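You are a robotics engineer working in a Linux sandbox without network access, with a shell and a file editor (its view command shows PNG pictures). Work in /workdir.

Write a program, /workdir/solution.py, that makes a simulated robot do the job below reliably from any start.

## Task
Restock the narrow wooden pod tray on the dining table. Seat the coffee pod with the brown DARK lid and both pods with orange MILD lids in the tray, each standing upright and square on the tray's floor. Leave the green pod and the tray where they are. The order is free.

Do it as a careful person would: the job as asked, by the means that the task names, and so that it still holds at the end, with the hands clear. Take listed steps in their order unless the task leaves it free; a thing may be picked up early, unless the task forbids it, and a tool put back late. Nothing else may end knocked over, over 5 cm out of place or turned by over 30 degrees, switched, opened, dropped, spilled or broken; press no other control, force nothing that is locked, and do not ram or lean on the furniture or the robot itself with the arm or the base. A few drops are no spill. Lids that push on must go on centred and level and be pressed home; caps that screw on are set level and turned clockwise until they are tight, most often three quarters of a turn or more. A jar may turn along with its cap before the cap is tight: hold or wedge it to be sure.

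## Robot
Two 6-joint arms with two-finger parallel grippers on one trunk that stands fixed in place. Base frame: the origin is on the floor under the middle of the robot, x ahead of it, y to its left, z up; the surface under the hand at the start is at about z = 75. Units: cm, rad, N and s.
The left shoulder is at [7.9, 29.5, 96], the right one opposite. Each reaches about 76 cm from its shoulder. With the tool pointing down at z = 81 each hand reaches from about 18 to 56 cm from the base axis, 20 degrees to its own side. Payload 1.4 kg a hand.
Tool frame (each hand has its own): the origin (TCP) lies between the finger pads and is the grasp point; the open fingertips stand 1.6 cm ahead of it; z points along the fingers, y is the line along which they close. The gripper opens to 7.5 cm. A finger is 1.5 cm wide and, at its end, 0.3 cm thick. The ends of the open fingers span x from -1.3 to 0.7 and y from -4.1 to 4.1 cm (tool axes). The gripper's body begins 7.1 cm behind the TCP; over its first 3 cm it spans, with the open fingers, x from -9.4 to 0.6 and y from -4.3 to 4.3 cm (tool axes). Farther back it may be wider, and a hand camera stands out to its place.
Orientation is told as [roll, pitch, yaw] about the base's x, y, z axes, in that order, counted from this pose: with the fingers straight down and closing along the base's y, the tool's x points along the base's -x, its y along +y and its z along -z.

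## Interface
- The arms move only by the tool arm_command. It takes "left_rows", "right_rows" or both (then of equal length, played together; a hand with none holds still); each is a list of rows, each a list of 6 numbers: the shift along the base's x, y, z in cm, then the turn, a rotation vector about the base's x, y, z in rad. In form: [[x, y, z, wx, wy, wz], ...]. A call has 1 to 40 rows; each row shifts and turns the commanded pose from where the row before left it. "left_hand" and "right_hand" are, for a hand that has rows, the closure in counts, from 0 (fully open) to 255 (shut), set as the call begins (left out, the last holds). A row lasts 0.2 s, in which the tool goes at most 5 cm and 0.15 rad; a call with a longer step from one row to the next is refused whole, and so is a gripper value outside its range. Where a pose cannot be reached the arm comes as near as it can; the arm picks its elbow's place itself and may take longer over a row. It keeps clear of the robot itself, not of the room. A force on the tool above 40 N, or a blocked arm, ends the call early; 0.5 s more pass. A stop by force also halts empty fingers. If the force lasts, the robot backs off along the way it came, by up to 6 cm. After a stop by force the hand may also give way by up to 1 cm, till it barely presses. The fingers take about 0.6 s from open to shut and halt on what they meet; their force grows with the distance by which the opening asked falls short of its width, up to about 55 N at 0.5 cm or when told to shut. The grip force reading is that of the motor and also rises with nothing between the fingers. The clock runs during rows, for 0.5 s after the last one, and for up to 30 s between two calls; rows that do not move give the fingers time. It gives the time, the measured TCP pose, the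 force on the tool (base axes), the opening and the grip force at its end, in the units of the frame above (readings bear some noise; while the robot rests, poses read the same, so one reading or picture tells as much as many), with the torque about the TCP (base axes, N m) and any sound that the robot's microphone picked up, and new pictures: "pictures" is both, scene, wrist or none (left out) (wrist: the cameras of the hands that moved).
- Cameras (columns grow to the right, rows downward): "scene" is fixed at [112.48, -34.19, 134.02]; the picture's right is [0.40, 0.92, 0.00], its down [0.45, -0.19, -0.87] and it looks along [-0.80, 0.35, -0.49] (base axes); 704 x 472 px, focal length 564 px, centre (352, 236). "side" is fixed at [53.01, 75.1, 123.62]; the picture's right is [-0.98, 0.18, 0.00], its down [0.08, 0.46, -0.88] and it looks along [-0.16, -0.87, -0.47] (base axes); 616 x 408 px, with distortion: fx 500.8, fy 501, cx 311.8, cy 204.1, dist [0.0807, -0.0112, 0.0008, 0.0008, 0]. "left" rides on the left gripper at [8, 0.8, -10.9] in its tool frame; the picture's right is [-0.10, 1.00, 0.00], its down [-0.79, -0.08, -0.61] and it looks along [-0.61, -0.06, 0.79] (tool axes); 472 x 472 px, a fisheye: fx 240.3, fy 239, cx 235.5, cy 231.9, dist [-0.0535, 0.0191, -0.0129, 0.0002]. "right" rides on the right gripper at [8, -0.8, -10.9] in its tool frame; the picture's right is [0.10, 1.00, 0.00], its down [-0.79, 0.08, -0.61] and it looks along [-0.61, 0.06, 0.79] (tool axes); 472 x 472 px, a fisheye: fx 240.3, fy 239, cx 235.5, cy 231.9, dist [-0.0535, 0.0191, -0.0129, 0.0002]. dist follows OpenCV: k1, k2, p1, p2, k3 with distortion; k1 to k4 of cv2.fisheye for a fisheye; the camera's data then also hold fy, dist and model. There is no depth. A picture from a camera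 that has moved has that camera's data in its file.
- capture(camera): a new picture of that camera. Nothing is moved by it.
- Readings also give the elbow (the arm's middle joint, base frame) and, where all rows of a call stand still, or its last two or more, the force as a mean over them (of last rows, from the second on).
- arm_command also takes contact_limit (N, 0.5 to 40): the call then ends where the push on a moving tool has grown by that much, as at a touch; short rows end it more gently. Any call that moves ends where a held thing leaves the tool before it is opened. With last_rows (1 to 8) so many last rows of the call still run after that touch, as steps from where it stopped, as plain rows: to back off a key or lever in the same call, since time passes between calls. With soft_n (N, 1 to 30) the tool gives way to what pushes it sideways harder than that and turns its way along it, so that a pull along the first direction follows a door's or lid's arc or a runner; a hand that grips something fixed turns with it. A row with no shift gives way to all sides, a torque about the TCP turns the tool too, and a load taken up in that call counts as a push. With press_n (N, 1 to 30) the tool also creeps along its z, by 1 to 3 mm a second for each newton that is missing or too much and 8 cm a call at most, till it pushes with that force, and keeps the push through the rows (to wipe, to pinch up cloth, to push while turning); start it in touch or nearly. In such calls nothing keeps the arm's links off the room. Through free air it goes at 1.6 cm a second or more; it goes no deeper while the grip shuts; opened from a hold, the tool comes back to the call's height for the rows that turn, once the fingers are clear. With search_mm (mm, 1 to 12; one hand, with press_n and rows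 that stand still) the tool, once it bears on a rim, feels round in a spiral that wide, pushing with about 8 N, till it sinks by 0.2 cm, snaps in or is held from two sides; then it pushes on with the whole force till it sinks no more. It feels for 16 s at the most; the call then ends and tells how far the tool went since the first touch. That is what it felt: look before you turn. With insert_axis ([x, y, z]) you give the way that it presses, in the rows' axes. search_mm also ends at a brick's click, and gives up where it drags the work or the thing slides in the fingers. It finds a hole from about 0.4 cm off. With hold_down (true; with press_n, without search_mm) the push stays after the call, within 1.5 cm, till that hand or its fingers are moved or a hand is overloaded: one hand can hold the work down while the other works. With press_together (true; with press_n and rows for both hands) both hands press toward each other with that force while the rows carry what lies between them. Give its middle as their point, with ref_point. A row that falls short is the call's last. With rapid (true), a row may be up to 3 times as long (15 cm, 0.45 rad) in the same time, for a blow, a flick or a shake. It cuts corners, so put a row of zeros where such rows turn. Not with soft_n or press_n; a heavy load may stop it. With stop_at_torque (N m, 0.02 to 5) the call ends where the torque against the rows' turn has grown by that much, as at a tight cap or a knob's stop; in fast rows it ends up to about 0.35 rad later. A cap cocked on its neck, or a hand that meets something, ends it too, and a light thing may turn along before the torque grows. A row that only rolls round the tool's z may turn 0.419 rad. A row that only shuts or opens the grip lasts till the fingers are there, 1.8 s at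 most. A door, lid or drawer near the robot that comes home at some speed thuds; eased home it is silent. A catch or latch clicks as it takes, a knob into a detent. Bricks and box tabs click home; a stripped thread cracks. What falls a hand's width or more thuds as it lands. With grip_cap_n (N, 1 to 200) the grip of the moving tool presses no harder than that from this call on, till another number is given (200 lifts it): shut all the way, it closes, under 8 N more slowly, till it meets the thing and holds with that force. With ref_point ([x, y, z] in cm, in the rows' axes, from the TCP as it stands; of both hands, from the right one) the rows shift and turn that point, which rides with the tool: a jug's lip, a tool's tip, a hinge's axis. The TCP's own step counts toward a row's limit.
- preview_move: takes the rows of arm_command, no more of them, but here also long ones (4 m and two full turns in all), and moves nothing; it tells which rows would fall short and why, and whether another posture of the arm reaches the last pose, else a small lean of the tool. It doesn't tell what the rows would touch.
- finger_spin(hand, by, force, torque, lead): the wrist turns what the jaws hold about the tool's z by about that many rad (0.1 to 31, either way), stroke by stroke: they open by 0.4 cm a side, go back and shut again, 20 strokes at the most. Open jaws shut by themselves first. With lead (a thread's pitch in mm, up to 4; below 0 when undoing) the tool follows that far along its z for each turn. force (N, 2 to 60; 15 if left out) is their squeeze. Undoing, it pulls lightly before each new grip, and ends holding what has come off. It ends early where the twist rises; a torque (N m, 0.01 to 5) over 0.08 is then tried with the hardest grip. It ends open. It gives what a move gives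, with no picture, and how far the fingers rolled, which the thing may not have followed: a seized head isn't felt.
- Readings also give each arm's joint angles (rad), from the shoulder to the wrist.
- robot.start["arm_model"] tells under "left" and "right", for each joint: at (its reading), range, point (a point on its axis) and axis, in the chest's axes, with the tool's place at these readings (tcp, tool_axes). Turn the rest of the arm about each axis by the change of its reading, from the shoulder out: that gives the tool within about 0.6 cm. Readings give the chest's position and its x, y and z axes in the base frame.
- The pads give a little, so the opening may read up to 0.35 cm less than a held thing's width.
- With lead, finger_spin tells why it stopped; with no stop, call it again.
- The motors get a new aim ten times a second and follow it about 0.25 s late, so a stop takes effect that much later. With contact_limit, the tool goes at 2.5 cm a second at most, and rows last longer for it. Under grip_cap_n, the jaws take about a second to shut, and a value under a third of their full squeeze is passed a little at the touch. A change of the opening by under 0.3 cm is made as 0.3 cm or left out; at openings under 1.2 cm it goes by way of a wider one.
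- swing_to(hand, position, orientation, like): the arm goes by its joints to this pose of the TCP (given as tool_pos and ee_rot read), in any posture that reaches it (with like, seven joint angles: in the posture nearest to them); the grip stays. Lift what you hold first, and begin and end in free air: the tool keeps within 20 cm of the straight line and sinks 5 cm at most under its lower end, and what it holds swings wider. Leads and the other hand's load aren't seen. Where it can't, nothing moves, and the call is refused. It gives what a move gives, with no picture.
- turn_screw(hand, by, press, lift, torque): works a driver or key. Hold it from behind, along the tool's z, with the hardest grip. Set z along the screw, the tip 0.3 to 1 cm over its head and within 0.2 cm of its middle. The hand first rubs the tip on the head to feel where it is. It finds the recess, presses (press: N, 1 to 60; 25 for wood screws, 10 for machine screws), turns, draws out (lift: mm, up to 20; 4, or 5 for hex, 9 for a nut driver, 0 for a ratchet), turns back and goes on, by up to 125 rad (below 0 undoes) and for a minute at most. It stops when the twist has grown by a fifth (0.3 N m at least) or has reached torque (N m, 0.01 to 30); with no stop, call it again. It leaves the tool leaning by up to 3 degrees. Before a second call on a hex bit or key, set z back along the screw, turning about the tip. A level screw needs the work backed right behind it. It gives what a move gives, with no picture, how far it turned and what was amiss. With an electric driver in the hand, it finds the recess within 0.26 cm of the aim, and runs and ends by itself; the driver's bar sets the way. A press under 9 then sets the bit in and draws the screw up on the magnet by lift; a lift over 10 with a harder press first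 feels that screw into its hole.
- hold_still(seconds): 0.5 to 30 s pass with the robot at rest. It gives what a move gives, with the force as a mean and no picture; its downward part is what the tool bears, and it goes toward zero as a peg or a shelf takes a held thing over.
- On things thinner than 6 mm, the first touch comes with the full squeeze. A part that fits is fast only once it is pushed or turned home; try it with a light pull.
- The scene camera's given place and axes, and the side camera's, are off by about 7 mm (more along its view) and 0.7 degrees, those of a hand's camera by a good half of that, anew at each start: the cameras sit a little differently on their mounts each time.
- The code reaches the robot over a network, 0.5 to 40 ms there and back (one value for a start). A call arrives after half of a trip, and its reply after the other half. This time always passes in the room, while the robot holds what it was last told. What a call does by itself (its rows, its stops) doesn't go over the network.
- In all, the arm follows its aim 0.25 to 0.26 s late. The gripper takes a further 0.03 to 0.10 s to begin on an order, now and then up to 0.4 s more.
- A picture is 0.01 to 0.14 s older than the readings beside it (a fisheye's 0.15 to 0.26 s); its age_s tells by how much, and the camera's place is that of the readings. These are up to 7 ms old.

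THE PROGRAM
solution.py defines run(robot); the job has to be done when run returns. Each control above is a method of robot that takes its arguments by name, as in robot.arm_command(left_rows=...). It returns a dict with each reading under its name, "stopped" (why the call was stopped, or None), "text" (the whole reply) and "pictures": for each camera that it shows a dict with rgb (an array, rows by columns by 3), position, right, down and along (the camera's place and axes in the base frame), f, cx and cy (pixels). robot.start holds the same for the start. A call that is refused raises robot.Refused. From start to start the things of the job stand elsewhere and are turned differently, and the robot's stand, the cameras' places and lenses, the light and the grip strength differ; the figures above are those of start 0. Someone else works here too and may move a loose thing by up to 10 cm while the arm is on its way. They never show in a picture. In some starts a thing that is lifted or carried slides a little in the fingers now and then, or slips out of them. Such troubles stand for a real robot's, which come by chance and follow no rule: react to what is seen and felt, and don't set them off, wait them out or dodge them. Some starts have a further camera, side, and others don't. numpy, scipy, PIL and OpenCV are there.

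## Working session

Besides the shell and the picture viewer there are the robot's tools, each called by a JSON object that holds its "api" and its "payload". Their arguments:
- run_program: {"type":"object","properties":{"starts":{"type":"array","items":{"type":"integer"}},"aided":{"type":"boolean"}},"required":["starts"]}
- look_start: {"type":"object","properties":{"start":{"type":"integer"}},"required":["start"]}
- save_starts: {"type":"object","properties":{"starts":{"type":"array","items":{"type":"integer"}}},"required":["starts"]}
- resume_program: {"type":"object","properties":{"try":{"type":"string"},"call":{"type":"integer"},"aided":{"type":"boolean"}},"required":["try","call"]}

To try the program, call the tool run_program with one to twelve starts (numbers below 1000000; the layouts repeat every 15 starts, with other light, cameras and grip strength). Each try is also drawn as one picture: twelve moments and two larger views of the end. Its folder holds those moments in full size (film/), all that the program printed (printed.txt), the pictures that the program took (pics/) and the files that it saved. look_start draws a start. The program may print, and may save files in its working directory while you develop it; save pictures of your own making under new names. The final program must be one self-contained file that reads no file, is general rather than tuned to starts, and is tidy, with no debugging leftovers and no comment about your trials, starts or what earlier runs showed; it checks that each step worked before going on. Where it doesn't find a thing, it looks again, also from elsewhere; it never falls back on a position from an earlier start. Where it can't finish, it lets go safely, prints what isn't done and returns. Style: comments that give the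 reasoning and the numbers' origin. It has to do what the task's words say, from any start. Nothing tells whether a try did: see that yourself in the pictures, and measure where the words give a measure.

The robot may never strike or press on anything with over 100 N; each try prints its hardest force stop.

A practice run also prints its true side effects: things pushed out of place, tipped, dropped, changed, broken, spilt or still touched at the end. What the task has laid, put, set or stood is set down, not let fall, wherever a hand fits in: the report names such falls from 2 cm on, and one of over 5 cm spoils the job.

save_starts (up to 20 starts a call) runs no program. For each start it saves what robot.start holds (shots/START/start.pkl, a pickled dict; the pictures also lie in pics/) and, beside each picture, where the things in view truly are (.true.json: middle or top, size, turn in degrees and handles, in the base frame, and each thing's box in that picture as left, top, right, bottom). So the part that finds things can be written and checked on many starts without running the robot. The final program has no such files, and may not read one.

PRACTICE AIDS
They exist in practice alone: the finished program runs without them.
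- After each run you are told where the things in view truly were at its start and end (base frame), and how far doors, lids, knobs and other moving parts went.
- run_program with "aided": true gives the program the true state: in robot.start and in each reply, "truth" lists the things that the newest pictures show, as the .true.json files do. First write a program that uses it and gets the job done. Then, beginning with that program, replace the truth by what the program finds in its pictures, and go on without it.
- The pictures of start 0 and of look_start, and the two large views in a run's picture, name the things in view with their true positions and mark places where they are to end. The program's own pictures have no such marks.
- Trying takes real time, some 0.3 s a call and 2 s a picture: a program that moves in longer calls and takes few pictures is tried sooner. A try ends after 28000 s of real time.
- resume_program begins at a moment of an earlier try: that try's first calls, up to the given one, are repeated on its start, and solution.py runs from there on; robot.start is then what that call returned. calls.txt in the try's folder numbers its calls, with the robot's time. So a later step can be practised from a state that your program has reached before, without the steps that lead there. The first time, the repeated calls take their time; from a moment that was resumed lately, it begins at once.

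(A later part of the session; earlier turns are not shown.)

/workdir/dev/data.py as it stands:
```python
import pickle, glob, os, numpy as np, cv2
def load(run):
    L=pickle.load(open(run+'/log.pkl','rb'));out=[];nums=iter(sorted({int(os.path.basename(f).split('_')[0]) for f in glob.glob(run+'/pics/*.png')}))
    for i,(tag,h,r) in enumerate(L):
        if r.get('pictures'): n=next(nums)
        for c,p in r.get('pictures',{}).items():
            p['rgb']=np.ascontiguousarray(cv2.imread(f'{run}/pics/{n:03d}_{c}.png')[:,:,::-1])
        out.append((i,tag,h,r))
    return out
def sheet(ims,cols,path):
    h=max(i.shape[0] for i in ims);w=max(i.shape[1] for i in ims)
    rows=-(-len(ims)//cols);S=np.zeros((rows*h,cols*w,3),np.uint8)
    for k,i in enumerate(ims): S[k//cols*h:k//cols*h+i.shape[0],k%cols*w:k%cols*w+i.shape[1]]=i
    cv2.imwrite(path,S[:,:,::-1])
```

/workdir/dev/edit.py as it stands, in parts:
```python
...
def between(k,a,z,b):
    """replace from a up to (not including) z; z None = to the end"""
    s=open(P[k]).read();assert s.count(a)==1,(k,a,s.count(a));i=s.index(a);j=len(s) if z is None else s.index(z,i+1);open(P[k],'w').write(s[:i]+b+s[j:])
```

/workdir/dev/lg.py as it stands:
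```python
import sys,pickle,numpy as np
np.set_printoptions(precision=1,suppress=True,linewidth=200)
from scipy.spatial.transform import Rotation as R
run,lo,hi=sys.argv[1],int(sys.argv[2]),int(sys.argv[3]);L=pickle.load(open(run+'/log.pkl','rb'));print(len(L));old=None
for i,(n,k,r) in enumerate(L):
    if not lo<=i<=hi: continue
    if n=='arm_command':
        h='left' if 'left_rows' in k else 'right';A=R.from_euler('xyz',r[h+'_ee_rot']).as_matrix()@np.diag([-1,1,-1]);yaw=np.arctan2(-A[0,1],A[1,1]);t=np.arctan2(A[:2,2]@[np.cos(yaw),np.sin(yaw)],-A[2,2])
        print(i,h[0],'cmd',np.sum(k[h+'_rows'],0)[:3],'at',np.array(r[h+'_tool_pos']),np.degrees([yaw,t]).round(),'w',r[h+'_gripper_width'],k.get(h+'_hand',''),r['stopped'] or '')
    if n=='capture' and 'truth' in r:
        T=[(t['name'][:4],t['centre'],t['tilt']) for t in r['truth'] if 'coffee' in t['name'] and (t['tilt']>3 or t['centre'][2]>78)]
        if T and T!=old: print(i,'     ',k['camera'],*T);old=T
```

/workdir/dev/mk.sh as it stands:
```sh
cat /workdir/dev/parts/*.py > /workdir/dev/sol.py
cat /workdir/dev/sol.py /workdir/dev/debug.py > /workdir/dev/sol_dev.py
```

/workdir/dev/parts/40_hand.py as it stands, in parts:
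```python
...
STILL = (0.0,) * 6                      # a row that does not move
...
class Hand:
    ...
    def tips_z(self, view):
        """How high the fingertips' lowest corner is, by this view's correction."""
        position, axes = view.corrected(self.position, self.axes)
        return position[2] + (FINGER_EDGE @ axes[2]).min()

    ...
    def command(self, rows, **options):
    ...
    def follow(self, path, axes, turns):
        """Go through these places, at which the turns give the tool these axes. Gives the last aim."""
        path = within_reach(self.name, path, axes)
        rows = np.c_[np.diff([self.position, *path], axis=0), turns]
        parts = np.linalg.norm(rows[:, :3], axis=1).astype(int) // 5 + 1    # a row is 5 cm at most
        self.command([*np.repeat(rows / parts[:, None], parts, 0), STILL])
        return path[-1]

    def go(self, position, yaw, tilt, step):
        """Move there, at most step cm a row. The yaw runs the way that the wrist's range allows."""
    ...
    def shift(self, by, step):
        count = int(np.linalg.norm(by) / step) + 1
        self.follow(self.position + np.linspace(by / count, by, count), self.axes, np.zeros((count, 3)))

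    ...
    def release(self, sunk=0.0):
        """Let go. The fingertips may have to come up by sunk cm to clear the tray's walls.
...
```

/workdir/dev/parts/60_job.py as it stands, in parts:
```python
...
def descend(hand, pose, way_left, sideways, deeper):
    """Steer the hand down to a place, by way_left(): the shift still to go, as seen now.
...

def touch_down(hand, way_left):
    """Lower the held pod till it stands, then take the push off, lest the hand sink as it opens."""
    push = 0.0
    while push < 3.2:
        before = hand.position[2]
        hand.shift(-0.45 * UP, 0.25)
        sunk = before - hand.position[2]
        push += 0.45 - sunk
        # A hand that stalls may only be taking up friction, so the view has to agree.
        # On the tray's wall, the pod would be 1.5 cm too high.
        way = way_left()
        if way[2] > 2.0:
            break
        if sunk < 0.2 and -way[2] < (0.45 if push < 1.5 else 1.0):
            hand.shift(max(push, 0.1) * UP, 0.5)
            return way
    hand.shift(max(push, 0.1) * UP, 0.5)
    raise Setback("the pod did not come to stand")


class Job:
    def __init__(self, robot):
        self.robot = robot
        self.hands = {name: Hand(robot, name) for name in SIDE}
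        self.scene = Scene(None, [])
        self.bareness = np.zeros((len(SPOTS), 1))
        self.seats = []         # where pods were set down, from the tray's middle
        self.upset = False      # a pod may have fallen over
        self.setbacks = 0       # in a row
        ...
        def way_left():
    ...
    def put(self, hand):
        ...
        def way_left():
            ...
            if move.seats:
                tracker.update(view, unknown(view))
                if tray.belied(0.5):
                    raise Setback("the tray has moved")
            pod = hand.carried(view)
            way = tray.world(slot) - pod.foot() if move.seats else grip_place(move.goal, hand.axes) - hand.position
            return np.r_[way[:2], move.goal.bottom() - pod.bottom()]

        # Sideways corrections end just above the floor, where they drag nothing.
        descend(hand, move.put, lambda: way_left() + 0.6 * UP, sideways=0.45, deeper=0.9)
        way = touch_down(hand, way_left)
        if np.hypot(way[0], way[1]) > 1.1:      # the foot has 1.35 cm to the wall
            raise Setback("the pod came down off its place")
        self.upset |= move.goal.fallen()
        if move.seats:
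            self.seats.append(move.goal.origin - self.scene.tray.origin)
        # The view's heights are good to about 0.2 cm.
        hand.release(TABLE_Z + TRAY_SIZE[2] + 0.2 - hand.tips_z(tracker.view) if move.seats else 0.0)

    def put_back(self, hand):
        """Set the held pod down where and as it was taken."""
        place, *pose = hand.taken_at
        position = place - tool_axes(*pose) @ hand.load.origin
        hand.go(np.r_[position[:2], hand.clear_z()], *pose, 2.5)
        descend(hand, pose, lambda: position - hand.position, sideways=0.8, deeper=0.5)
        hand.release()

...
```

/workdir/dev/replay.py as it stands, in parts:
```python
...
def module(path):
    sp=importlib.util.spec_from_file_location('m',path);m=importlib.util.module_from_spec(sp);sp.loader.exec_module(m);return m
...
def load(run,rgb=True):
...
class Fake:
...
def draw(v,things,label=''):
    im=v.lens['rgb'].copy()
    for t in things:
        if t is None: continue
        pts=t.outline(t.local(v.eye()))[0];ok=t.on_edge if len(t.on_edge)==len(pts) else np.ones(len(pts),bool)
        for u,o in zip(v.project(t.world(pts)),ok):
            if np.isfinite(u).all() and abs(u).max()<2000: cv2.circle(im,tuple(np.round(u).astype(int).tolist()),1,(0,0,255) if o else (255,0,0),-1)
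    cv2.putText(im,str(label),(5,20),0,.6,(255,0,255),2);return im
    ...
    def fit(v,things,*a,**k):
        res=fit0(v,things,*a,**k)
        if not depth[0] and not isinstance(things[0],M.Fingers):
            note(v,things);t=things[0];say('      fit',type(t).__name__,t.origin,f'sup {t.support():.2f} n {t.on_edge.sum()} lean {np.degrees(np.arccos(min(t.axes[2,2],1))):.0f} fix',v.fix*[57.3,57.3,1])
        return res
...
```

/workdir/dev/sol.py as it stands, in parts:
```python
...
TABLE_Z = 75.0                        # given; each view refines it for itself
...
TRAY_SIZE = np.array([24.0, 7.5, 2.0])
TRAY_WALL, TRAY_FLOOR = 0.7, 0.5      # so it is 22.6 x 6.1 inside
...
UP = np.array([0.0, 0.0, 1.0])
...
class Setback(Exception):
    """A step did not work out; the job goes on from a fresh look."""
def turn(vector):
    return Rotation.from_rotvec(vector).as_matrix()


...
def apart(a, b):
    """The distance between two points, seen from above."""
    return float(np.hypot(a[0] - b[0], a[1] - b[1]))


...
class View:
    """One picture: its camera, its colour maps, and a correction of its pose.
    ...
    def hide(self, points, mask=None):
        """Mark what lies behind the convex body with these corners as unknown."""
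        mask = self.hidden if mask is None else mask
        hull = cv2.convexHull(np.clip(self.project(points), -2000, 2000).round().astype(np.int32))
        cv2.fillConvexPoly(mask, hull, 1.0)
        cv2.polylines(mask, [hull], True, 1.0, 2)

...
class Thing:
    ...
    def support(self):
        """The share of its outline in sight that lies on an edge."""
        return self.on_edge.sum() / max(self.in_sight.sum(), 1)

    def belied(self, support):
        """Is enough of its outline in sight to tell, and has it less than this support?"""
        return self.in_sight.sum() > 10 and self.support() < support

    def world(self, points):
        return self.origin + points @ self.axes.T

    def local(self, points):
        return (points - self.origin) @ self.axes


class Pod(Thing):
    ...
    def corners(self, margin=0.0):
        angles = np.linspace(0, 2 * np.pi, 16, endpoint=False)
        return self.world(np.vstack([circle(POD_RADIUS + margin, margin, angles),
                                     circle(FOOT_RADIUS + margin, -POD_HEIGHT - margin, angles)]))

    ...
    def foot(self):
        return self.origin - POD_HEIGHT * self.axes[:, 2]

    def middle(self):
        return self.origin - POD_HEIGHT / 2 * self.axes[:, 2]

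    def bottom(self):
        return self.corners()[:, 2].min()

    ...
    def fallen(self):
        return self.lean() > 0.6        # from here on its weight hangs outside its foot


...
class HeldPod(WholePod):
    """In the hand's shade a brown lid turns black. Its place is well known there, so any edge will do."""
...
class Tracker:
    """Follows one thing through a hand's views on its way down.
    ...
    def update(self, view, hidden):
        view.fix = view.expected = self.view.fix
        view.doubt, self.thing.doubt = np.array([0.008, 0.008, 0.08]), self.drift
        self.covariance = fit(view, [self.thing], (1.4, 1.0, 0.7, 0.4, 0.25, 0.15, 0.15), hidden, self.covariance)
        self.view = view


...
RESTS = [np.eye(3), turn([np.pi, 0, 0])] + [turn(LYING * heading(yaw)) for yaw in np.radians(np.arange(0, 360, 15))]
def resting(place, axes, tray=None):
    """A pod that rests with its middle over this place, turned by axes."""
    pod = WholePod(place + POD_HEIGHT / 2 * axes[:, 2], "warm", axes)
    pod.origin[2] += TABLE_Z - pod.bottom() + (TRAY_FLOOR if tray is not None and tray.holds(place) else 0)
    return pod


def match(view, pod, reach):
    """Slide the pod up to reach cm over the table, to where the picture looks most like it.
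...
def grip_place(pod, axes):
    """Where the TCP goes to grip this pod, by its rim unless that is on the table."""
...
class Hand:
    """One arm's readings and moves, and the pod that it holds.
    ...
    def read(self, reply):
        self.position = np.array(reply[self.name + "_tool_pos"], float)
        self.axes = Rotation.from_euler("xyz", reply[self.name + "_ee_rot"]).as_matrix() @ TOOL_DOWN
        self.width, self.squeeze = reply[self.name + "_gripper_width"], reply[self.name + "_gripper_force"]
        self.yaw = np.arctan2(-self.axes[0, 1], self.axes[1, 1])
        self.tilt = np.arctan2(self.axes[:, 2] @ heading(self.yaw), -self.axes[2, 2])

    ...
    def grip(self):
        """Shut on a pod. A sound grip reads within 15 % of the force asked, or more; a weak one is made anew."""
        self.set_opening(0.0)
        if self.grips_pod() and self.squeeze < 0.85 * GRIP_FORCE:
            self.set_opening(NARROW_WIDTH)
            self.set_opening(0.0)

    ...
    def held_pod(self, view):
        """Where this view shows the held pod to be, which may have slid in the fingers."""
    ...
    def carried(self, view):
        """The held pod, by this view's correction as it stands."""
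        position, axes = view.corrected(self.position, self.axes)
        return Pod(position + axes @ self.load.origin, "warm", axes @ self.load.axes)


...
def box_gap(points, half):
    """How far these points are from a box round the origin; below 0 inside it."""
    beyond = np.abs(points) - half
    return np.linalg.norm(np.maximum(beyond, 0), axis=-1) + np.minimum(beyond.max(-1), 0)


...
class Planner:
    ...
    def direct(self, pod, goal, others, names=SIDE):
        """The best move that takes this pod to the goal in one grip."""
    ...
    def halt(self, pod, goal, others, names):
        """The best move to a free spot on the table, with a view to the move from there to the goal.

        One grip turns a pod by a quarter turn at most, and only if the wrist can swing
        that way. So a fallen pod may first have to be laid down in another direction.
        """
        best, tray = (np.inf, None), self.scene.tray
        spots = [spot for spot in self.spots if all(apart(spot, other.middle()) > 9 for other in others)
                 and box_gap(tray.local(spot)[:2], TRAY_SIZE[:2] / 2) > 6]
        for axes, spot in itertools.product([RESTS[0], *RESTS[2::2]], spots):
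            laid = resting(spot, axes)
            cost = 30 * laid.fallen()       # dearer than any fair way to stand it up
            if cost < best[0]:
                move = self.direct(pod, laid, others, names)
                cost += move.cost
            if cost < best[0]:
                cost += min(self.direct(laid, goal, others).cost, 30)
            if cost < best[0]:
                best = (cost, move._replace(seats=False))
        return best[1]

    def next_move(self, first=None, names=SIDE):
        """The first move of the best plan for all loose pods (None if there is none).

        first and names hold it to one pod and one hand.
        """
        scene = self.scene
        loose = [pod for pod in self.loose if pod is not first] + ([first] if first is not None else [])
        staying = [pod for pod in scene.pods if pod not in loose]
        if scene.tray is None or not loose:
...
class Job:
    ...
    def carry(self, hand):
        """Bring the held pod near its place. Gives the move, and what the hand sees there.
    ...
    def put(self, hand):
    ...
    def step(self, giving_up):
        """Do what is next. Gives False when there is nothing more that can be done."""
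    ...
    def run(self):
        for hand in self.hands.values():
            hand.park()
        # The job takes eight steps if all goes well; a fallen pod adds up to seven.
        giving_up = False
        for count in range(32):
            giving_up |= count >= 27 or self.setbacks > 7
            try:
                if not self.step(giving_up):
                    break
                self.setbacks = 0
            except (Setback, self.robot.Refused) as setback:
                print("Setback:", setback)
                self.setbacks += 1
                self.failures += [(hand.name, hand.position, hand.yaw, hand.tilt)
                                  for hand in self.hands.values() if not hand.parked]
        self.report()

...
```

```bash
cat /tmp/bash_jobs.1000/0a30bbbef52c/stdout /tmp/bash_jobs.1000/0a30bbbef52c/stderr | tail -70; ps aux --sort=-%cpu | head -4 | cut -c1-200; free -m
```

```text
212 fit HeldPod [-2.32 -0.02 1.66] sup 0.11 n 4 lean 21 fix [0. 0. 0.]
212 fit HeldPod [-2.48 0.04 1.37] sup 0.47 n 17 lean 50 fix [0. 0. 0.]
212 look 212 fix [-0.38 2.82 0.2 ] tray None g[51.6 -33.75]
212 plan ('right', (6.8), [31.24, -34.38, 87.39], [33.14, -37.97, 77.27], [-150., -40., -60., 45.])
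213 fit HeldPod [-1.92 0.02 1.82] sup 0.00 n 0 lean 38 fix [0. 0. 0.]
213 fit HeldPod [-1.75 0.04 2.12] sup 0.28 n 11 lean 23 fix [0. 0. 0.]
213 fit HeldPod [-1.93 0.04 2.14] sup 0.34 n 14 lean 52 fix [0. 0. 0.]
213 fit HeldPod [-1.44 0.04 2.31] sup 0.33 n 18 lean 40 fix [0. 0. 0.]
213 fit HeldPod [-1.3 0.09 2.45] sup 0.54 n 25 lean 29 fix [0. 0. 0.]
213 fit HeldPod [-1.24 0.04 2.67] sup 0.13 n 7 lean 56 fix [0. 0. 0.]
213 fit HeldPod [-2.52 0.01 1.26] sup 0.02 n 1 lean 39 fix [0. 0. 0.]
213 fit HeldPod [-2.76 0.03 0.85] sup 0.31 n 11 lean 18 fix [0. 0. 0.]
213 fit HeldPod [-2.52 0.05 1.14] sup 0.58 n 21 lean 53 fix [0. 0. 0.]
214 r cmd [3.03 -5.47 -0.52] got [2.91 -5.43 -0.37] at [32.79 -37.54 86.8 ] F [-4.8, -1.5, -0.8] w 4.24 
216 fit HeldPod [-1.92 0.02 1.82] sup 0.00 n 0 lean 38 fix [0. 0. 0.]
216 fit HeldPod [-1.7 0.06 2.1 ] sup 0.31 n 12 lean 23 fix [0. 0. 0.]
216 fit HeldPod [-1.94 0.08 2.11] sup 0.39 n 17 lean 51 fix [0. 0. 0.]
216 fit HeldPod [-1.31 0.01 2.22] sup 0.21 n 11 lean 40 fix [0. 0. 0.]
216 fit HeldPod [-1.27 0.08 2.53] sup 0.43 n 19 lean 28 fix [0. 0. 0.]
216 fit HeldPod [-1.5 0.1 2.49] sup 0.25 n 13 lean 54 fix [0. 0. 0.]
216 fit HeldPod [-2.54 0.01 1.25] sup 0.02 n 1 lean 39 fix [0. 0. 0.]
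216 fit HeldPod [-2.79 -0. 0.89] sup 0.24 n 9 lean 18 fix [0. 0. 0.]
216 fit HeldPod [-2.5 0.05 1.14] sup 0.53 n 19 lean 53 fix [0. 0. 0.]
217 r cmd [0.12 -0.01 -5.98] got [0.63 -0.02 -5.67] at [33.42 -37.58 81.13] F [0.2, 1.0, 1.4] w 4.24 
219 fit HeldPod [-1.92 0.02 1.82] sup 0.00 n 0 lean 38 fix [0. 0. 0.]
219 fit HeldPod [-1.78 0.04 2.08] sup 0.26 n 10 lean 22 fix [0. 0. 0.]
219 fit HeldPod [-1.84 0.08 2.06] sup 0.42 n 18 lean 55 fix [0. 0. 0.]
219 fit HeldPod [-1.39 0.01 2.37] sup 0.26 n 12 lean 41 fix [0. 0. 0.]
219 fit HeldPod [-1.28 0.08 2.49] sup 0.50 n 21 lean 29 fix [0. 0. 0.]
219 fit HeldPod [-1.29 0.02 2.47] sup 0.20 n 9 lean 55 fix [0. 0. 0.]
219 fit HeldPod [-2.55 0.02 1.23] sup 0.05 n 3 lean 39 fix [0. 0. 0.]
219 fit HeldPod [-2.76 0.01 0.87] sup 0.47 n 15 lean 18 fix [0. 0. 0.]
219 fit HeldPod [-2.47 0.06 1.08] sup 0.50 n 17 lean 53 fix [0. 0. 0.]
220 r cmd [-0.5 0. -2.1] got [-0.52 -0.01 -2.07] at [32.89 -37.59 79.06] F [-0.8, 0.9, 2.6] w 4.24 
223 r cmd [0.03 0.01 -1.42] got [-0.22 -0.04 -1.41] at [32.66 -37.63 77.65] F [-2.0, 0.9, 3.6] w 4.24 
226 r cmd [0. 0. -0.45] got [0.39 -0.24 -0.07] at [33.05 -37.87 77.58] F [-2.9, 1.2, 6.7] w 4.24 
229 r cmd [0. 0. -0.45] got [0.33 -0.23 -0.07] at [33.38 -38.11 77.51] F [-4.0, 0.4, 9.0] w 4.24 
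232 r cmd [0. 0. -0.45] got [0.16 -0.11 -0.13] at [33.55 -38.23 77.38] F [-4.8, 1.7, 11.3] w 4.24 
235 r cmd [0. 0. -0.45] got [0.07 -0.09 -0.29] at [33.64 -38.33 77.09] F [-3.7, 2.3, 13.0] w 4.24 
238 r cmd [0. 0. -0.45] got [0.1 -0.05 -0.18] at [33.75 -38.39 76.91] F [-6.3, 5.2, 19.4] w 4.24 
241 r cmd [0. 0. 1.51] got [-0.38 0.39 0.21] at [33.37 -38. 77.12] F [1.2, 0.0, -1.2] w 4.24 
241 PRINT Setback: the pod came down off its place
242 r cmd [0. 0. 10.93] got [-0.87 0.33 10.05] at [32.5 -37.67 87.17] F [-0.2, 0.6, -3.8] w 4.24 
244 fit HeldPod [-1.92 0.02 1.82] sup 0.00 n 0 lean 38 fix [0. 0. 0.]
244 fit HeldPod [-1.76 0.06 2.01] sup 0.33 n 13 lean 22 fix [0. 0. 0.]
244 fit HeldPod [-2.05 0.02 1.7 ] sup 0.61 n 23 lean 52 fix [0. 0. 0.]
244 fit HeldPod [-1.29 0.04 2.46] sup 0.00 n 0 lean 38 fix [0. 0. 0.]
244 fit HeldPod [-1.28 0.06 2.5 ] sup 0.45 n 19 lean 23 fix [0. 0. 0.]
244 fit HeldPod [-1.44 0.04 2.33] sup 0.37 n 16 lean 55 fix [0. 0. 0.]
244 fit HeldPod [-2.29 0.01 1.67] sup 0.82 n 23 lean 42 fix [0. 0. 0.]
244 fit HeldPod [-2.75 -0.03 0.94] sup 0.33 n 13 lean 16 fix [0. 0. 0.]
244 fit HeldPod [-2.44 0.13 0.96] sup 0.62 n 28 lean 53 fix [0. 0. 0.]
244 plan ('right', (4.7), [33.89, -40.13, 87.93], [33.97, -29.14, 77.27], [-150., -40., -30., 45.])
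245 r cmd [-4.18 11.85 -0.12] got [-3.85 12.09 0.34] at [28.63 -25.62 87.51] F [0.8, -1.2, -0.7] w 4.24 
247 fit HeldPod [-2.23 -0. 1.82] sup 1.00 n 28 lean 39 fix [0. 0. 0.]
247 look 247 fix [-3.16 2.39 -0.13] tray ([39.44, -14.26], 3, (1.0)) w[31.48 -14.39] w[47.66 -13.79]
247 plan ('right', (6.2), [31.11, -27.02, 87.65], [33.97, 21.14, 77.27], [-150., -40., 30., 45.])
248 r cmd [-2.92 41.96 -0.46] got [-2.84 41.53 -0.2 ] at [25.78 15.93 87.31] F [-1.0, -3.7, 0.0] w 4.24 
250 fit HeldPod [-2.31 0.01 1.59] sup 1.00 n 28 lean 40 fix [0. 0. 0.]
250 look 250 fix [0.07 0.12 0.35] tray None
250 plan ('right', (5.2), [28.19, 17.29, 88.16], [33.97, 21.14, 77.27], [-150., -40., 30., 45.])
251 fit HeldPod [-2.31 0.01 1.58] sup 1.00 n 28 lean 40 fix [0. 0. 0.]
252 r cmd [7.79 4.99 -1.29] got [7.48 5.3 -1.26] at [33.26 21.23 86.06] F [-3.2, -7.5, 0.5] w 4.24 
254 fit HeldPod [-2.31 0.01 1.59] sup 1.00 n 28 lean 40 fix [0. 0. 0.]
255 r cmd [0.31 -0.33 -5.88] got [0.5 -0.22 -5.43] at [33.77 21.02 80.67] F [-0.4, 0.4, 1.3] w 4.24 
257 fit HeldPod [-2.31 0.01 1.59] sup 1.00 n 28 lean 40 fix [0. 0. 0.]
258 r cmd [-0.19 -0.1 -2.25] got [-0.29 -0.12 -2.41] at [33.48 20.89 78.24] F [0.0, -1.3, 1.1] w 4.24 
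261 r cmd [0.1 0.02 -1.19] got [0.3 0.5 -0.31] at [33.78 21.39 77.92] F [0.5, 0.9, 2.3] w 4.24 
264 r cmd [-0.2 -0.48 -0.96] got [0.11 0.03 -0.1 ] at [33.89 21.42 77.82] F [-1.6, -4.4, 4.6] w 4.24 
END log ends
USER       PID %CPU %MEM    VSZ   RSS TTY      STAT START   TIME COMMAND
root      4010  0.3  0.0      0     0 ?        I    17:41   0:08 [kdamond.0]
root         1  0.3  0.3  66208 13784 ?        S<Ll 02:31   3:31 /process_api --firecracker-init --addr 0.0.0.0:2024 --max-ws-buffer-size 32768 --block-local-connections --log-vsock-port 5002 --contro
               total        used        free      shared  buff/cache   available
Mem:            3984         343        3591          13         281        3641
Swap:              0           0           0
```

```bash
cd /workdir; cut -c1-120 runs/019_start110/printed.txt;  python3 dev/lg.py runs/019_start110 0 330 | cut -c1-130 | awk 'NR>20' | grep -v -E "at \[ ?(3[234]|4[12789])\.[0-9 ]+ +-?[0-9. ]+ +9[789]" | tail -95
```

```text
dropped 0 [([31.0, 14.7, 2.3], 180), ([16.8, 5.4, 2.3], 0)]
Setback: the pod slipped out
Setback: the left hand met something on its way down
Setback: the left hand did not settle at its place
Setback: the left hand did not settle at its place
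Setback: the looks at the pod do not agree
capped
Not done: 2 of the three pods were seen standing in the tray.
101       right ('mild', [57.4, 18.8, 77.3], 180) ('mild', [54.4, -8.5, 79.8], 2)
102 r cmd [-0.1  0.1 -1.5] at [54.5 -8.1 79.4] [23. 30.] w 4.28  
104       right ('mild', [57.4, 18.8, 77.3], 180) ('mild', [54.3, -8.6, 78.4], 2)
105 r cmd [ 0.   0.  -0.5] at [54.6 -8.  78.9] [23. 30.] w 4.28  
107       right ('mild', [57.4, 18.8, 77.3], 180)
108 r cmd [ 0.   0.  -0.5] at [54.7 -8.  78.8] [23. 30.] w 4.28  
111 r cmd [0.  0.  0.3] at [54.7 -8.  78.8] [23. 30.] w 4.28  
112 r cmd [0. 0. 0.] at [54.7 -8.  78.7] [23. 30.] w 5.18 78 
113 r cmd [0. 0. 1.] at [54.1 -8.2 78.5] [23. 29.] w 5.18  
114 r cmd [0.  0.  1.1] at [53.9 -8.3 79.1] [23. 28.] w 5.18  
115 r cmd [0. 0. 0.] at [54.  -8.3 79.3] [23. 28.] w 6.19 44 
116 r cmd [0.  0.  9.6] at [54.1 -8.2 88.8] [23. 28.] w 6.19  
117 r cmd [0. 0. 0.] at [54.1 -8.2 88.9] [23. 28.] w 7.49 0 
154 r cmd [27.6  6.4 -8.9] at [ 60.1 -31.6  89.3] [ 0. 26.] w 7.49  
158 r cmd [-0.1 -0.3 -4. ] at [ 60.2 -31.8  85.6] [-0. 25.] w 7.49  
161 r cmd [-0.3 -0.3 -3.2] at [ 60.  -32.1  82.4] [-0. 25.] w 7.49  
164 r cmd [-0.1 -0.1 -1.7] at [ 59.8 -32.2  80.8] [ 0. 25.] w 7.49  
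167 r cmd [ 0.1  0.  -1.5] at [ 59.8 -32.2  79.2] [ 0. 25.] w 7.49  
170 r cmd [0. 0. 0.] at [ 59.7 -32.2  78.9] [ 0. 25.] w 4.39 255 
171 r cmd [0.  0.  9.9] at [ 59.5 -32.2  87.3] [ 0. 23.] w 4.39  
173       right ('dark', [59.4, -31.8, 85.5], 2) ('mild', [57.4, 18.8, 77.3], 180)
174 r cmd [-15.8  11.4   0.5] at [ 43.9 -21.1  88.5] [15. 25.] w 4.39  
176       right ('dark', [43.9, -21.4, 86.9], 1) ('mild', [57.4, 18.8, 77.3], 180)
178 r cmd [ 0.7  0.8 -5.4] at [ 44.8 -20.2  83.8] [15. 26.] w 4.39  
180       right ('dark', [44.9, -20.6, 82.3], 2) ('mild', [57.4, 18.8, 77.3], 180)
181 r cmd [-0.4 -0.  -2.6] at [ 44.4 -20.1  81.2] [15. 25.] w 4.39  
183       right ('dark', [44.4, -20.5, 79.7], 0) ('mild', [57.4, 18.8, 77.3], 180)
184 r cmd [ 0.1 -0.1 -1.4] at [ 44.5 -20.2  79.9] [15. 25.] w 4.39  
186       right ('dark', [44.6, -20.5, 78.4], 0) ('mild', [57.4, 18.8, 77.3], 180)
187 r cmd [ 0.   0.  -0.5] at [ 44.5 -20.2  79.5] [15. 25.] w 4.39  
189       right ('mild', [57.4, 18.8, 77.3], 180)
190 r cmd [ 0.   0.  -0.5] at [ 44.6 -20.1  79.2] [15. 25.] w 4.39  
193 r cmd [ 0.   0.  -0.5] at [ 44.8 -20.1  79.2] [15. 25.] w 4.39  
196 r cmd [0.  0.  0.7] at [ 44.8 -20.   79.3] [15. 25.] w 4.39  
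197 r cmd [0. 0. 0.] at [ 44.5 -20.2  79.1] [15. 25.] w 6.19 44 
198 r cmd [0.  0.  9.7] at [ 44.1 -20.4  87.9] [15. 23.] w 6.19  
199 r cmd [0. 0. 0.] at [ 44.2 -20.4  88.1] [15. 24.] w 7.49 0 
236 l cmd [ 24.3 -18.9 -10.3] at [57.  19.3 87.6] [-15.  45.] w 7.49  
240 l cmd [ 0.5 -0.3 -6. ] at [58.2 18.9 82.1] [-15.  46.] w 7.49  
243 l cmd [-0.4  0.  -3.3] at [57.8 19.  79. ] [-15.  45.] w 7.49  
246 l cmd [ 0.   0.1 -2. ] at [57.9 19.  77. ] [-15.  45.] w 7.49  
249 l cmd [-0.   0.1 -1.3] at [57.8 19.1 75.6] [-15.  45.] w 7.49  
252 l cmd [-0.3  0.2  0.2] at [57.8 19.2 75.6] [-15.  45.] w 7.49  
255 l cmd [-0.4  0.2  0.2] at [57.7 19.3 75.5] [-15.  46.] w 7.49  
258 l cmd [0. 0. 0.] at [57.4 19.2 75.4] [-16.  45.] w 4.36 255 
259 l cmd [ 0.   0.  11.7] at [56.5 19.5 86.2] [-16.  43.] w 4.36  
261       left ('mild', [56.4, 19.0, 88.0], 177)
262 l cmd [-13.7  -9.5  -0.1] at [43.  10.  86.4] [ 59. -39.] w 4.43  
264       left ('mild', [42.0, 9.1, 83.0], 31)
265       left ('mild', [42.1, 9.1, 83.1], 31)
266 l cmd [-0.1 -0.1 -5.7] at [43.1  9.8 81.7] [ 60. -39.] w 4.43  
268       left ('mild', [42.3, 8.7, 78.4], 31)
269 l cmd [-0.3  0.1 -2.8] at [43.   9.4 80.6] [ 61. -44.] w 4.43  
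271       left ('mild', [42.0, 8.4, 77.8], 42)
272 l cmd [-0.1  0.6 -1.9] at [42.8  9.8 78.5] [ 60. -40.] w 4.36  
274       left ('mild', [42.2, 9.4, 77.0], 82)
275 l cmd [-0.   0.1 -1.1] at [42.9  9.9 78.4] [ 60. -41.] w 4.36  
276 l cmd [ 0.5 -0.9  3.6] at [42.8  9.9 78.7] [ 60. -39.] w 4.36  
277 l cmd [0.  0.  8.5] at [42.9  9.9 87. ] [ 59. -38.] w 4.36  
279       left ('mild', [42.4, 9.7, 85.4], 84)
280 l cmd [ 2.2 -3.7 -0.9] at [43.3  9.7 87.8] [ 49. -37.] w 4.36  
281 l cmd [ 0.1 -0.1 -0. ] at [43.1  9.7 87.7] [ 47. -36.] w 4.36  
283       left ('mild', [42.7, 9.6, 85.9], 86)
285 l cmd [ 2.  -3.8  0.5] at [42.2  9.6 87. ] [ 42. -35.] w 4.36  
286 l cmd [ 0. -0.  0.] at [42.   9.5 87. ] [ 42. -35.] w 4.36  
288       left ('mild', [41.8, 9.4, 85.2], 87)
289 l cmd [ 3.  -3.6  1.2] at [41.5  9.3 86.6] [ 37. -34.] w 4.36  
290 l cmd [ 0. -0.  0.] at [41.5  9.3 86.5] [ 37. -34.] w 4.36  
292       left ('mild', [41.3, 9.2, 84.7], 88)
293 l cmd [ 3.6 -3.4  1.7] at [40.7  9.2 86.2] [ 32. -33.] w 4.36  
294 l cmd [0. 0. 0.] at [40.7  9.2 86.2] [ 32. -33.] w 4.36  
296       left ('mild', [40.7, 9.0, 84.4], 90)
297 l cmd [ 4.3 -3.2  2. ] at [40.   9.1 85.9] [ 27. -32.] w 4.36  
299       left ('mild', [40.1, 8.8, 84.1], 91)
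300 l cmd [ 5.  -3.2  2.4] at [39.6  9.  85.7] [ 23. -31.] w 4.36  
302       left ('mild', [39.7, 8.8, 83.9], 92)
303 l cmd [ 5.4 -3.1  2.7] at [39.2  9.  85.3] [ 18. -30.] w 4.36  
305       left ('mild', [39.4, 8.6, 83.6], 93)
306 l cmd [ 5.8 -3.   2.4] at [38.6  9.  85.1] [ 14. -29.] w 4.36  
308       left ('mild', [38.9, 8.6, 83.4], 94)
309 l cmd [ 6.3 -3.   2.8] at [38.1  9.1 84.8] [  8. -28.] w 4.36  
311       left ('mild', [38.5, 8.6, 83.1], 95)
312 l cmd [ 6.8 -3.1  3.1] at [38.1  9.1 84.8] [  7. -27.] w 4.36  
314       left ('mild', [38.5, 8.6, 83.1], 96)
315 l cmd [ 6.9 -3.1  3.1] at [37.7  9.2 84.5] [  3. -27.] w 4.36  
317       left ('mild', [38.1, 8.6, 82.8], 96)
318 l cmd [ 7.3 -3.1  3.3] at [37.6  9.2 84.4] [  1. -26.] w 4.36  
320       left ('mild', [38.0, 8.7, 82.8], 97)
321 l cmd [ 7.4 -3.2  3.3] at [37.5  9.2 84.3] [  0. -26.] w 4.36  
323       left ('mild', [38.0, 8.6, 82.7], 97)
324 l cmd [ 7.5 -3.2  3.3] at [37.3  9.3 84.2] [ -5. -25.] w 4.36  
326       left ('mild', [37.8, 8.6, 82.6], 98)
327 l cmd [ 7.7 -3.2  3.4] at [37.2  9.3 84. ] [ -6. -25.] w 4.36  
328 l cmd [0.  0.  3.1] at [37.   9.3 84.1] [ -6. -25.] w 4.36  
329 l cmd [0. 0. 3.] at [36.8  9.4 84.7] [ -6. -25.] w 4.36  
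```

```bash
cd /workdir; python3 - <<'E'
import sys,pickle,glob,numpy as np
out=[]
for run in sorted(glob.glob('runs/01[2-9]_start*')):
    try: L=pickle.load(open(run+'/log.pkl','rb'))
    except Exception: continue
    prev=L[0][2];pn=''
    for i,(n,k,r) in enumerate(L):
        if 'refused' in r: continue
        if n=='arm_command':
            h='left' if 'left_rows' in k else 'right'
            d=np.array(prev[h+'_tool_pos'])+np.sum(k[h+'_rows'],0)[:3]-r[h+'_tool_pos']
            if np.linalg.norm(np.sum(k[h+'_rows'],0))>0.05 and not r['stopped']: out.append((np.linalg.norm(d),run[5:],i,d.round(1).tolist(),'reach' in r['text'],len(k[h+'_rows'])))
        if 'left_tool_pos' in r: prev=r
a=np.array([o[0] for o in out if not o[4]]);print(len(a),np.percentile(a,[50,90,99,99.9,100]))
for o in sorted([o for o in out if not o[4]],reverse=True)[:22]: print(o)
E
```

```text
3507 [0.42166337 1.12824888 2.14855366 3.26039684 3.49347288]
(np.float64(3.4934728799578365), '019_start110', 276, [0.6, -0.9, 3.3], False, 5)
(np.float64(3.4815255562018366), '019_start116', 445, [1.2, 1.7, 2.8], False, 5)
(np.float64(3.3870285493271113), '019_start116', 589, [0.6, 1.6, 2.9], False, 5)
(np.float64(3.289888638505949), '015_start31', 155, [1.0, -1.4, 2.8], False, 7)
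(np.float64(3.231604442727933), '019_start116', 415, [0.7, 1.7, 2.6], False, 5)
(np.float64(3.184867832503063), '019_start116', 268, [0.8, 1.7, 2.6], False, 5)
(np.float64(3.1567069753296018), '015_start31', 218, [1.0, -1.8, 2.4], False, 5)
(np.float64(3.067865449143098), '019_start116', 295, [0.7, 1.5, 2.6], False, 5)
(np.float64(2.91814102341263), '019_start116', 388, [0.9, 1.5, 2.3], False, 5)
(np.float64(2.677913071744646), '017_start83', 156, [0.9, -0.6, 2.5], False, 7)
(np.float64(2.6174177562182397), '015_start31', 282, [1.6, -1.1, 1.7], False, 4)
(np.float64(2.568725759458219), '012_start35', 67, [-0.3, 0.4, -2.5], False, 8)
(np.float64(2.4258208343179986), '012_start35', 120, [0.5, -0.5, 2.3], False, 6)
(np.float64(2.377965519981857), '018_start100', 117, [0.5, -0.4, 2.3], False, 6)
(np.float64(2.371641176748824), '018_start95', 89, [0.3, -0.2, 2.3], False, 7)
(np.float64(2.3697716218188276), '019_start116', 296, [0.4, 0.6, 2.3], False, 6)
(np.float64(2.359218651752119), '014_start30', 97, [0.6, -0.3, 2.2], False, 6)
(np.float64(2.3490896978611255), '012_start35', 26, [0.6, -0.1, 2.3], False, 6)
(np.float64(2.3451097495012077), '017_start80', 58, [0.5, -0.5, 2.3], False, 6)
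(np.float64(2.341629023881954), '017_start80', 82, [0.5, -0.2, 2.3], False, 6)
(np.float64(2.3256968341095225), '018_start83', 109, [0.5, -0.3, 2.3], False, 6)
(np.float64(2.2915555584300704), '017_start83', 73, [0.4, -0.2, 2.3], False, 6)
```

```bash
cd /workdir; python3 - <<'E'
import sys;sys.path.insert(0,'dev');from edit import *
sub('H','''        self.command([*np.repeat(rows / parts[:, None], parts, 0), STILL])
''','''        self.command([*np.repeat(rows / parts[:, None], parts, 0), STILL])
        if np.linalg.norm(path[-1] - self.position) > 5.0:      # friction explains up to 3.5 cm
            raise Setback(f"the {self.name} arm fell short of its aim")
''')
between('J','def touch_down(hand, way_left):','class Job:','''def touch_down(hand, way_left, doubt):
    """Lower the held pod till it stands, then take the push off, lest the hand sink as it opens.

    The height that way_left() gives may be off by doubt.
    """
    push = 0.0
    while push < 3.2:
        before = hand.position[2]
        hand.shift(-0.45 * UP, 0.25)
        sunk = before - hand.position[2]
        push += 0.45 - sunk
        # A hand that stalls may only be taking up friction, so the view has to agree.
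        way = way_left()
        if way[2] > 1.0 + doubt:
            break
        if sunk < 0.2 and -way[2] < (0.45 if push < 1.5 else doubt):
            hand.shift(max(push, 0.1) * UP, 0.5)
            return way
    hand.shift(max(push, 0.1) * UP, 0.5)
    raise Setback("the pod did not come to stand")


''')
between('J','        # Sideways corrections end just above the floor','        self.upset |= move.goal.fallen()','''        if not move.seats:
            # Bare marble gives the view no scale, so the last 2 cm go by feel, and anywhere near will do.
            descend(hand, move.put, lambda: way_left() + 2.0 * UP, sideways=0.7, deeper=1.5)
            touch_down(hand, way_left, doubt=2.5)
            self.upset |= move.goal.fallen()
            hand.release()
            return
        # Sideways corrections end just above the floor, where they drag nothing.
        descend(hand, move.put, lambda: way_left() + 0.6 * UP, sideways=0.45, deeper=0.9)
        way = touch_down(hand, way_left, doubt=1.0)     # on the tray's wall, the pod would be 1.5 cm too high
        if np.hypot(way[0], way[1]) > 1.1:              # the foot has 1.35 cm to the wall
            raise Setback("the pod came down off its place")
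''')
between('J','        self.upset |= move.goal.fallen()\n        if move.seats:','    def put_back(self, hand):','''        self.seats.append(move.goal.origin - self.scene.tray.origin)
        # The view's heights are good to about 0.2 cm.
        hand.release(TABLE_Z + TRAY_SIZE[2] + 0.2 - hand.tips_z(tracker.view))

''')
E
sed -n '/    def put(self, hand):/,/    def put_back/p' dev/parts/60_job.py
```

```text
    def put(self, hand):
        move, seen = self.carry(hand)
        tray = seen.tray

        def unknown(view):
            for other in self.scene.pods:
                view.hide(other.corners(0.5))
            return view.hidden

        if move.seats:
            # The place is kept in the tray's own frame, on its middle line.
            slot = np.array([(move.goal.origin - self.scene.tray.origin) @ tray.axes[:, 0], 0, TRAY_FLOOR])
            tray.doubt[:2] = 1.0
            tracker = Tracker(seen.view, tray, (0.15, 0.15, 0, 0, 0, 0.01), unknown(seen.view))

        def way_left():
            view = hand.view()
            view.fix = view.expected = tracker.view.fix if move.seats else seen.view.fix
            view.hide(hand.held_pod(view).corners(0.4))
            if move.seats:
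                tracker.update(view, unknown(view))
                if tray.belied(0.5):
                    raise Setback("the tray has moved")
            pod = hand.carried(view)
            way = tray.world(slot) - pod.foot() if move.seats else grip_place(move.goal, hand.axes) - hand.position
            return np.r_[way[:2], move.goal.bottom() - pod.bottom()]

        if not move.seats:
            # Bare marble gives the view no scale, so the last 2 cm go by feel, and anywhere near will do.
            descend(hand, move.put, lambda: way_left() + 2.0 * UP, sideways=0.7, deeper=1.5)
            touch_down(hand, way_left, doubt=2.5)
            self.upset |= move.goal.fallen()
            hand.release()
            return
        # Sideways corrections end just above the floor, where they drag nothing.
        descend(hand, move.put, lambda: way_left() + 0.6 * UP, sideways=0.45, deeper=0.9)
        way = touch_down(hand, way_left, doubt=1.0)     # on the tray's wall, the pod would be 1.5 cm too high
        if np.hypot(way[0], way[1]) > 1.1:              # the foot has 1.35 cm to the wall
            raise Setback("the pod came down off its place")
        self.seats.append(move.goal.origin - self.scene.tray.origin)
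        # The view's heights are good to about 0.2 cm.
        hand.release(TABLE_Z + TRAY_SIZE[2] + 0.2 - hand.tips_z(tracker.view))

    def put_back(self, hand):
```

```bash
cd /workdir; python3 - <<'E'
import sys;sys.path.insert(0,'dev');from edit import *
between('J','    def put(self, hand):','    def put_back(self, hand):','''    def put(self, hand):
        move, seen = self.carry(hand)
        (self.seat if move.seats else self.set_aside)(hand, move, seen)

    def seat(self, hand, move, seen):
        """Stand the held pod in the tray."""
        def unknown(view):
            for other in self.scene.pods:
                view.hide(other.corners(0.5))
            return view.hidden

        # The place is kept in the tray's own frame, on its middle line.
        tray = seen.tray
        slot = np.array([(move.goal.origin - self.scene.tray.origin) @ tray.axes[:, 0], 0, TRAY_FLOOR])
        tray.doubt[:2] = 1.0
        tracker = Tracker(seen.view, tray, (0.15, 0.15, 0, 0, 0, 0.01), unknown(seen.view))

        def way_left():
            view = hand.view()
            view.fix = view.expected = tracker.view.fix
            view.hide(hand.held_pod(view).corners(0.4))
            tracker.update(view, unknown(view))
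            if tray.belied(0.5):
                raise Setback("the tray has moved")
            pod = hand.carried(view)
            return np.r_[(tray.world(slot) - pod.foot())[:2], move.goal.bottom() - pod.bottom()]

        # Sideways corrections end just above the floor, where they drag nothing.
        descend(hand, move.put, lambda: way_left() + 0.6 * UP, sideways=0.45, deeper=0.9)
        way = touch_down(hand, way_left, doubt=1.0)     # on the tray's wall, the pod would be 1.5 cm too high
        if np.hypot(way[0], way[1]) > 1.1:              # the foot has 1.35 cm to the wall
            raise Setback("the pod came down off its place")
        self.seats.append(move.goal.origin - self.scene.tray.origin)
        # The view's heights are good to about 0.2 cm.
        hand.release(TABLE_Z + TRAY_SIZE[2] + 0.2 - hand.tips_z(tracker.view))

    def set_aside(self, hand, move, seen):
        """Set the held pod down on the table, for a new grip."""
        def way_left():
            view = hand.view()
            view.fix = seen.view.fix
            height = hand.held_pod(view).bottom() - TABLE_Z
            return np.r_[(grip_place(move.goal, hand.axes) - hand.position)[:2], -height]

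        # Bare marble gives the view no scale, so the last 2 cm go by feel.
        descend(hand, move.put, lambda: way_left() + 2.0 * UP, sideways=0.7, deeper=1.5)
        touch_down(hand, way_left, doubt=2.5)
        self.upset |= move.goal.fallen()
        hand.release()

''')
between('P','        best, tray = (np.inf, None), self.scene.tray\n','    def next_move(','''        best, tray = (np.inf, None), self.scene.tray
        spots = [spot for spot in self.spots if all(apart(spot, other.middle()) > 9 for other in others)
                 and box_gap(tray.local(spot)[:2], TRAY_SIZE[:2] / 2) > 6]
        spots.sort(key=lambda spot: apart(spot, pod.middle()))
        for spot, axes in [*itertools.product(spots, RESTS[:1]), *itertools.product(spots, RESTS[2::2])]:
            laid = resting(spot, axes)
            cost = 30 * laid.fallen()       # dearer than any fair way to stand it up
            if best[0] < cost + 12:         # a fair way will do; to try them all takes a minute
                break
            move = self.direct(pod, laid, others, names)
            cost += move.cost
            if cost < best[0]:
                cost += min(self.direct(laid, goal, others).cost, 30)
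            if cost < best[0]:
                best = (cost, move._replace(seats=False))
        return best[1]

''')
sub('J','''            giving_up |= count >= 27 or self.setbacks > 7
            try:
                if not self.step(giving_up):
''','''            giving_up |= count >= 27 or self.setbacks > 7
            try:
                if self.setbacks > 10 or not self.step(giving_up):
''')
E
sh dev/mk.sh; cat > dev/theld4.py <<'E'
# wide swings on the held pod, offline
import sys,time,itertools,copy;sys.path.insert(0,'/workdir/dev')
from replay import *
M=module('/workdir/dev/sol.py')
def test(run,name,calls,origin,lean):
    L=load(run)
    class Rb: start=L[0][2]
    h=M.Hand(Rb,name);ims=[]
    for c in calls:
        r=next(L[j][2] for j in range(c,0,-1) if name+'_tool_pos' in L[j][2]);h.read(r)
        v=M.View(L[c][2]['pictures'][name],h);v.origin,v.axes,v.hidden=h.camera_origin,h.camera_axes,v.fingers;v.fix=v.expected=v.doubt=np.zeros(3)
        res=[]
        for drop,swing in itertools.product((0,.9,-.9),np.arange(-10,11)*.3):
            pod=M.HeldPod(np.array(origin)-drop*h.axes[2],'warm',M.turn([0,lean+swing,0]),(0.3,0.08,0.4,0.02,0.08,0.02));M.fit(v,[pod],(0.8,0.5,0.3,0.2,0.15))
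            res.append((pod.support()+M.match(v,pod,.1)[0],drop,swing,pod))
        res.sort(key=lambda x:-x[0]);T=[t['tilt'] for t in L[c][2]['truth'] if 'coffee' in t['name'] and t['centre'][2]>79]
        print(c,'true tilt',T,[(round(float(s),2),d,round(float(w),1),p.origin[::2].round(1).tolist(),round(np.degrees(np.arccos((h.axes@p.axes)[2,2])))) for s,d,w,p in res[:3]])
        ims.append(draw(v,[res[0][3]],c))
    return ims
ims=test('runs/019_start110','left',[261,264,268,279],[1.3,0,1.9],np.radians(45))+test('runs/019_start116','right',[209,213,216,219,244],[-1.9,0,1.8],np.radians(-38))
sheet(ims,3,'dev/m0.png')
E
OMP_NUM_THREADS=1 timeout 500 python3 dev/theld4.py
```

```text
261 true tilt [177] [(0.95, 0, 0.0, [1.1, 1.6], 174), (0.93, -0.9, 0.3, [1.1, 1.7], 155), (0.89, -0.9, 0.0, [0.8, 1.7], 177)]
264 true tilt [31] [(1.47, 0, 1.2, [1.0, 1.5], 27), (1.47, 0.9, 1.2, [0.9, 1.7], 27), (1.46, -0.9, 1.2, [1.0, 1.4], 27)]
268 true tilt [] [(1.45, 0, 1.2, [0.9, 1.5], 26), (1.44, 0.9, 1.2, [0.8, 1.7], 25), (1.41, -0.9, 1.2, [1.0, 1.4], 26)]
279 true tilt [84] [(1.3, 0.9, 0.3, [0.8, 2.2], 80), (1.14, 0, 0.3, [1.2, 1.8], 78), (1.04, 0.9, 0.0, [0.4, 2.5], 93)]
209 true tilt [179] [(1.11, 0, -0.3, [-1.9, 1.8], 178), (1.08, 0.9, 0.0, [-2.3, 2.4], 179), (1.06, -0.9, 0.0, [-1.3, 1.2], 178)]
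213 true tilt [95] [(1.27, 0, 0.0, [-1.7, 1.8], 96), (1.2, 0.9, 0.0, [-1.6, 2.2], 100), (1.09, 0.9, 0.3, [-1.0, 2.5], 108)]
216 true tilt [95] [(1.29, 0.9, 0.3, [-1.0, 2.5], 107), (1.28, 0.9, 0.0, [-1.5, 2.2], 99), (1.26, 0, 0.0, [-1.7, 1.8], 95)]
219 true tilt [95] [(1.07, 0, 0.0, [-1.8, 1.8], 95), (1.05, 0.9, 0.0, [-1.6, 2.1], 98), (1.04, 0.9, 0.3, [-0.9, 2.5], 108)]
244 true tilt [91] [(1.3, 0.9, 0.0, [-1.6, 2.0], 100), (1.21, 0.9, 0.3, [-1.1, 2.5], 109), (0.91, -0.9, 2.7, [-2.2, 1.7], 102)]
```

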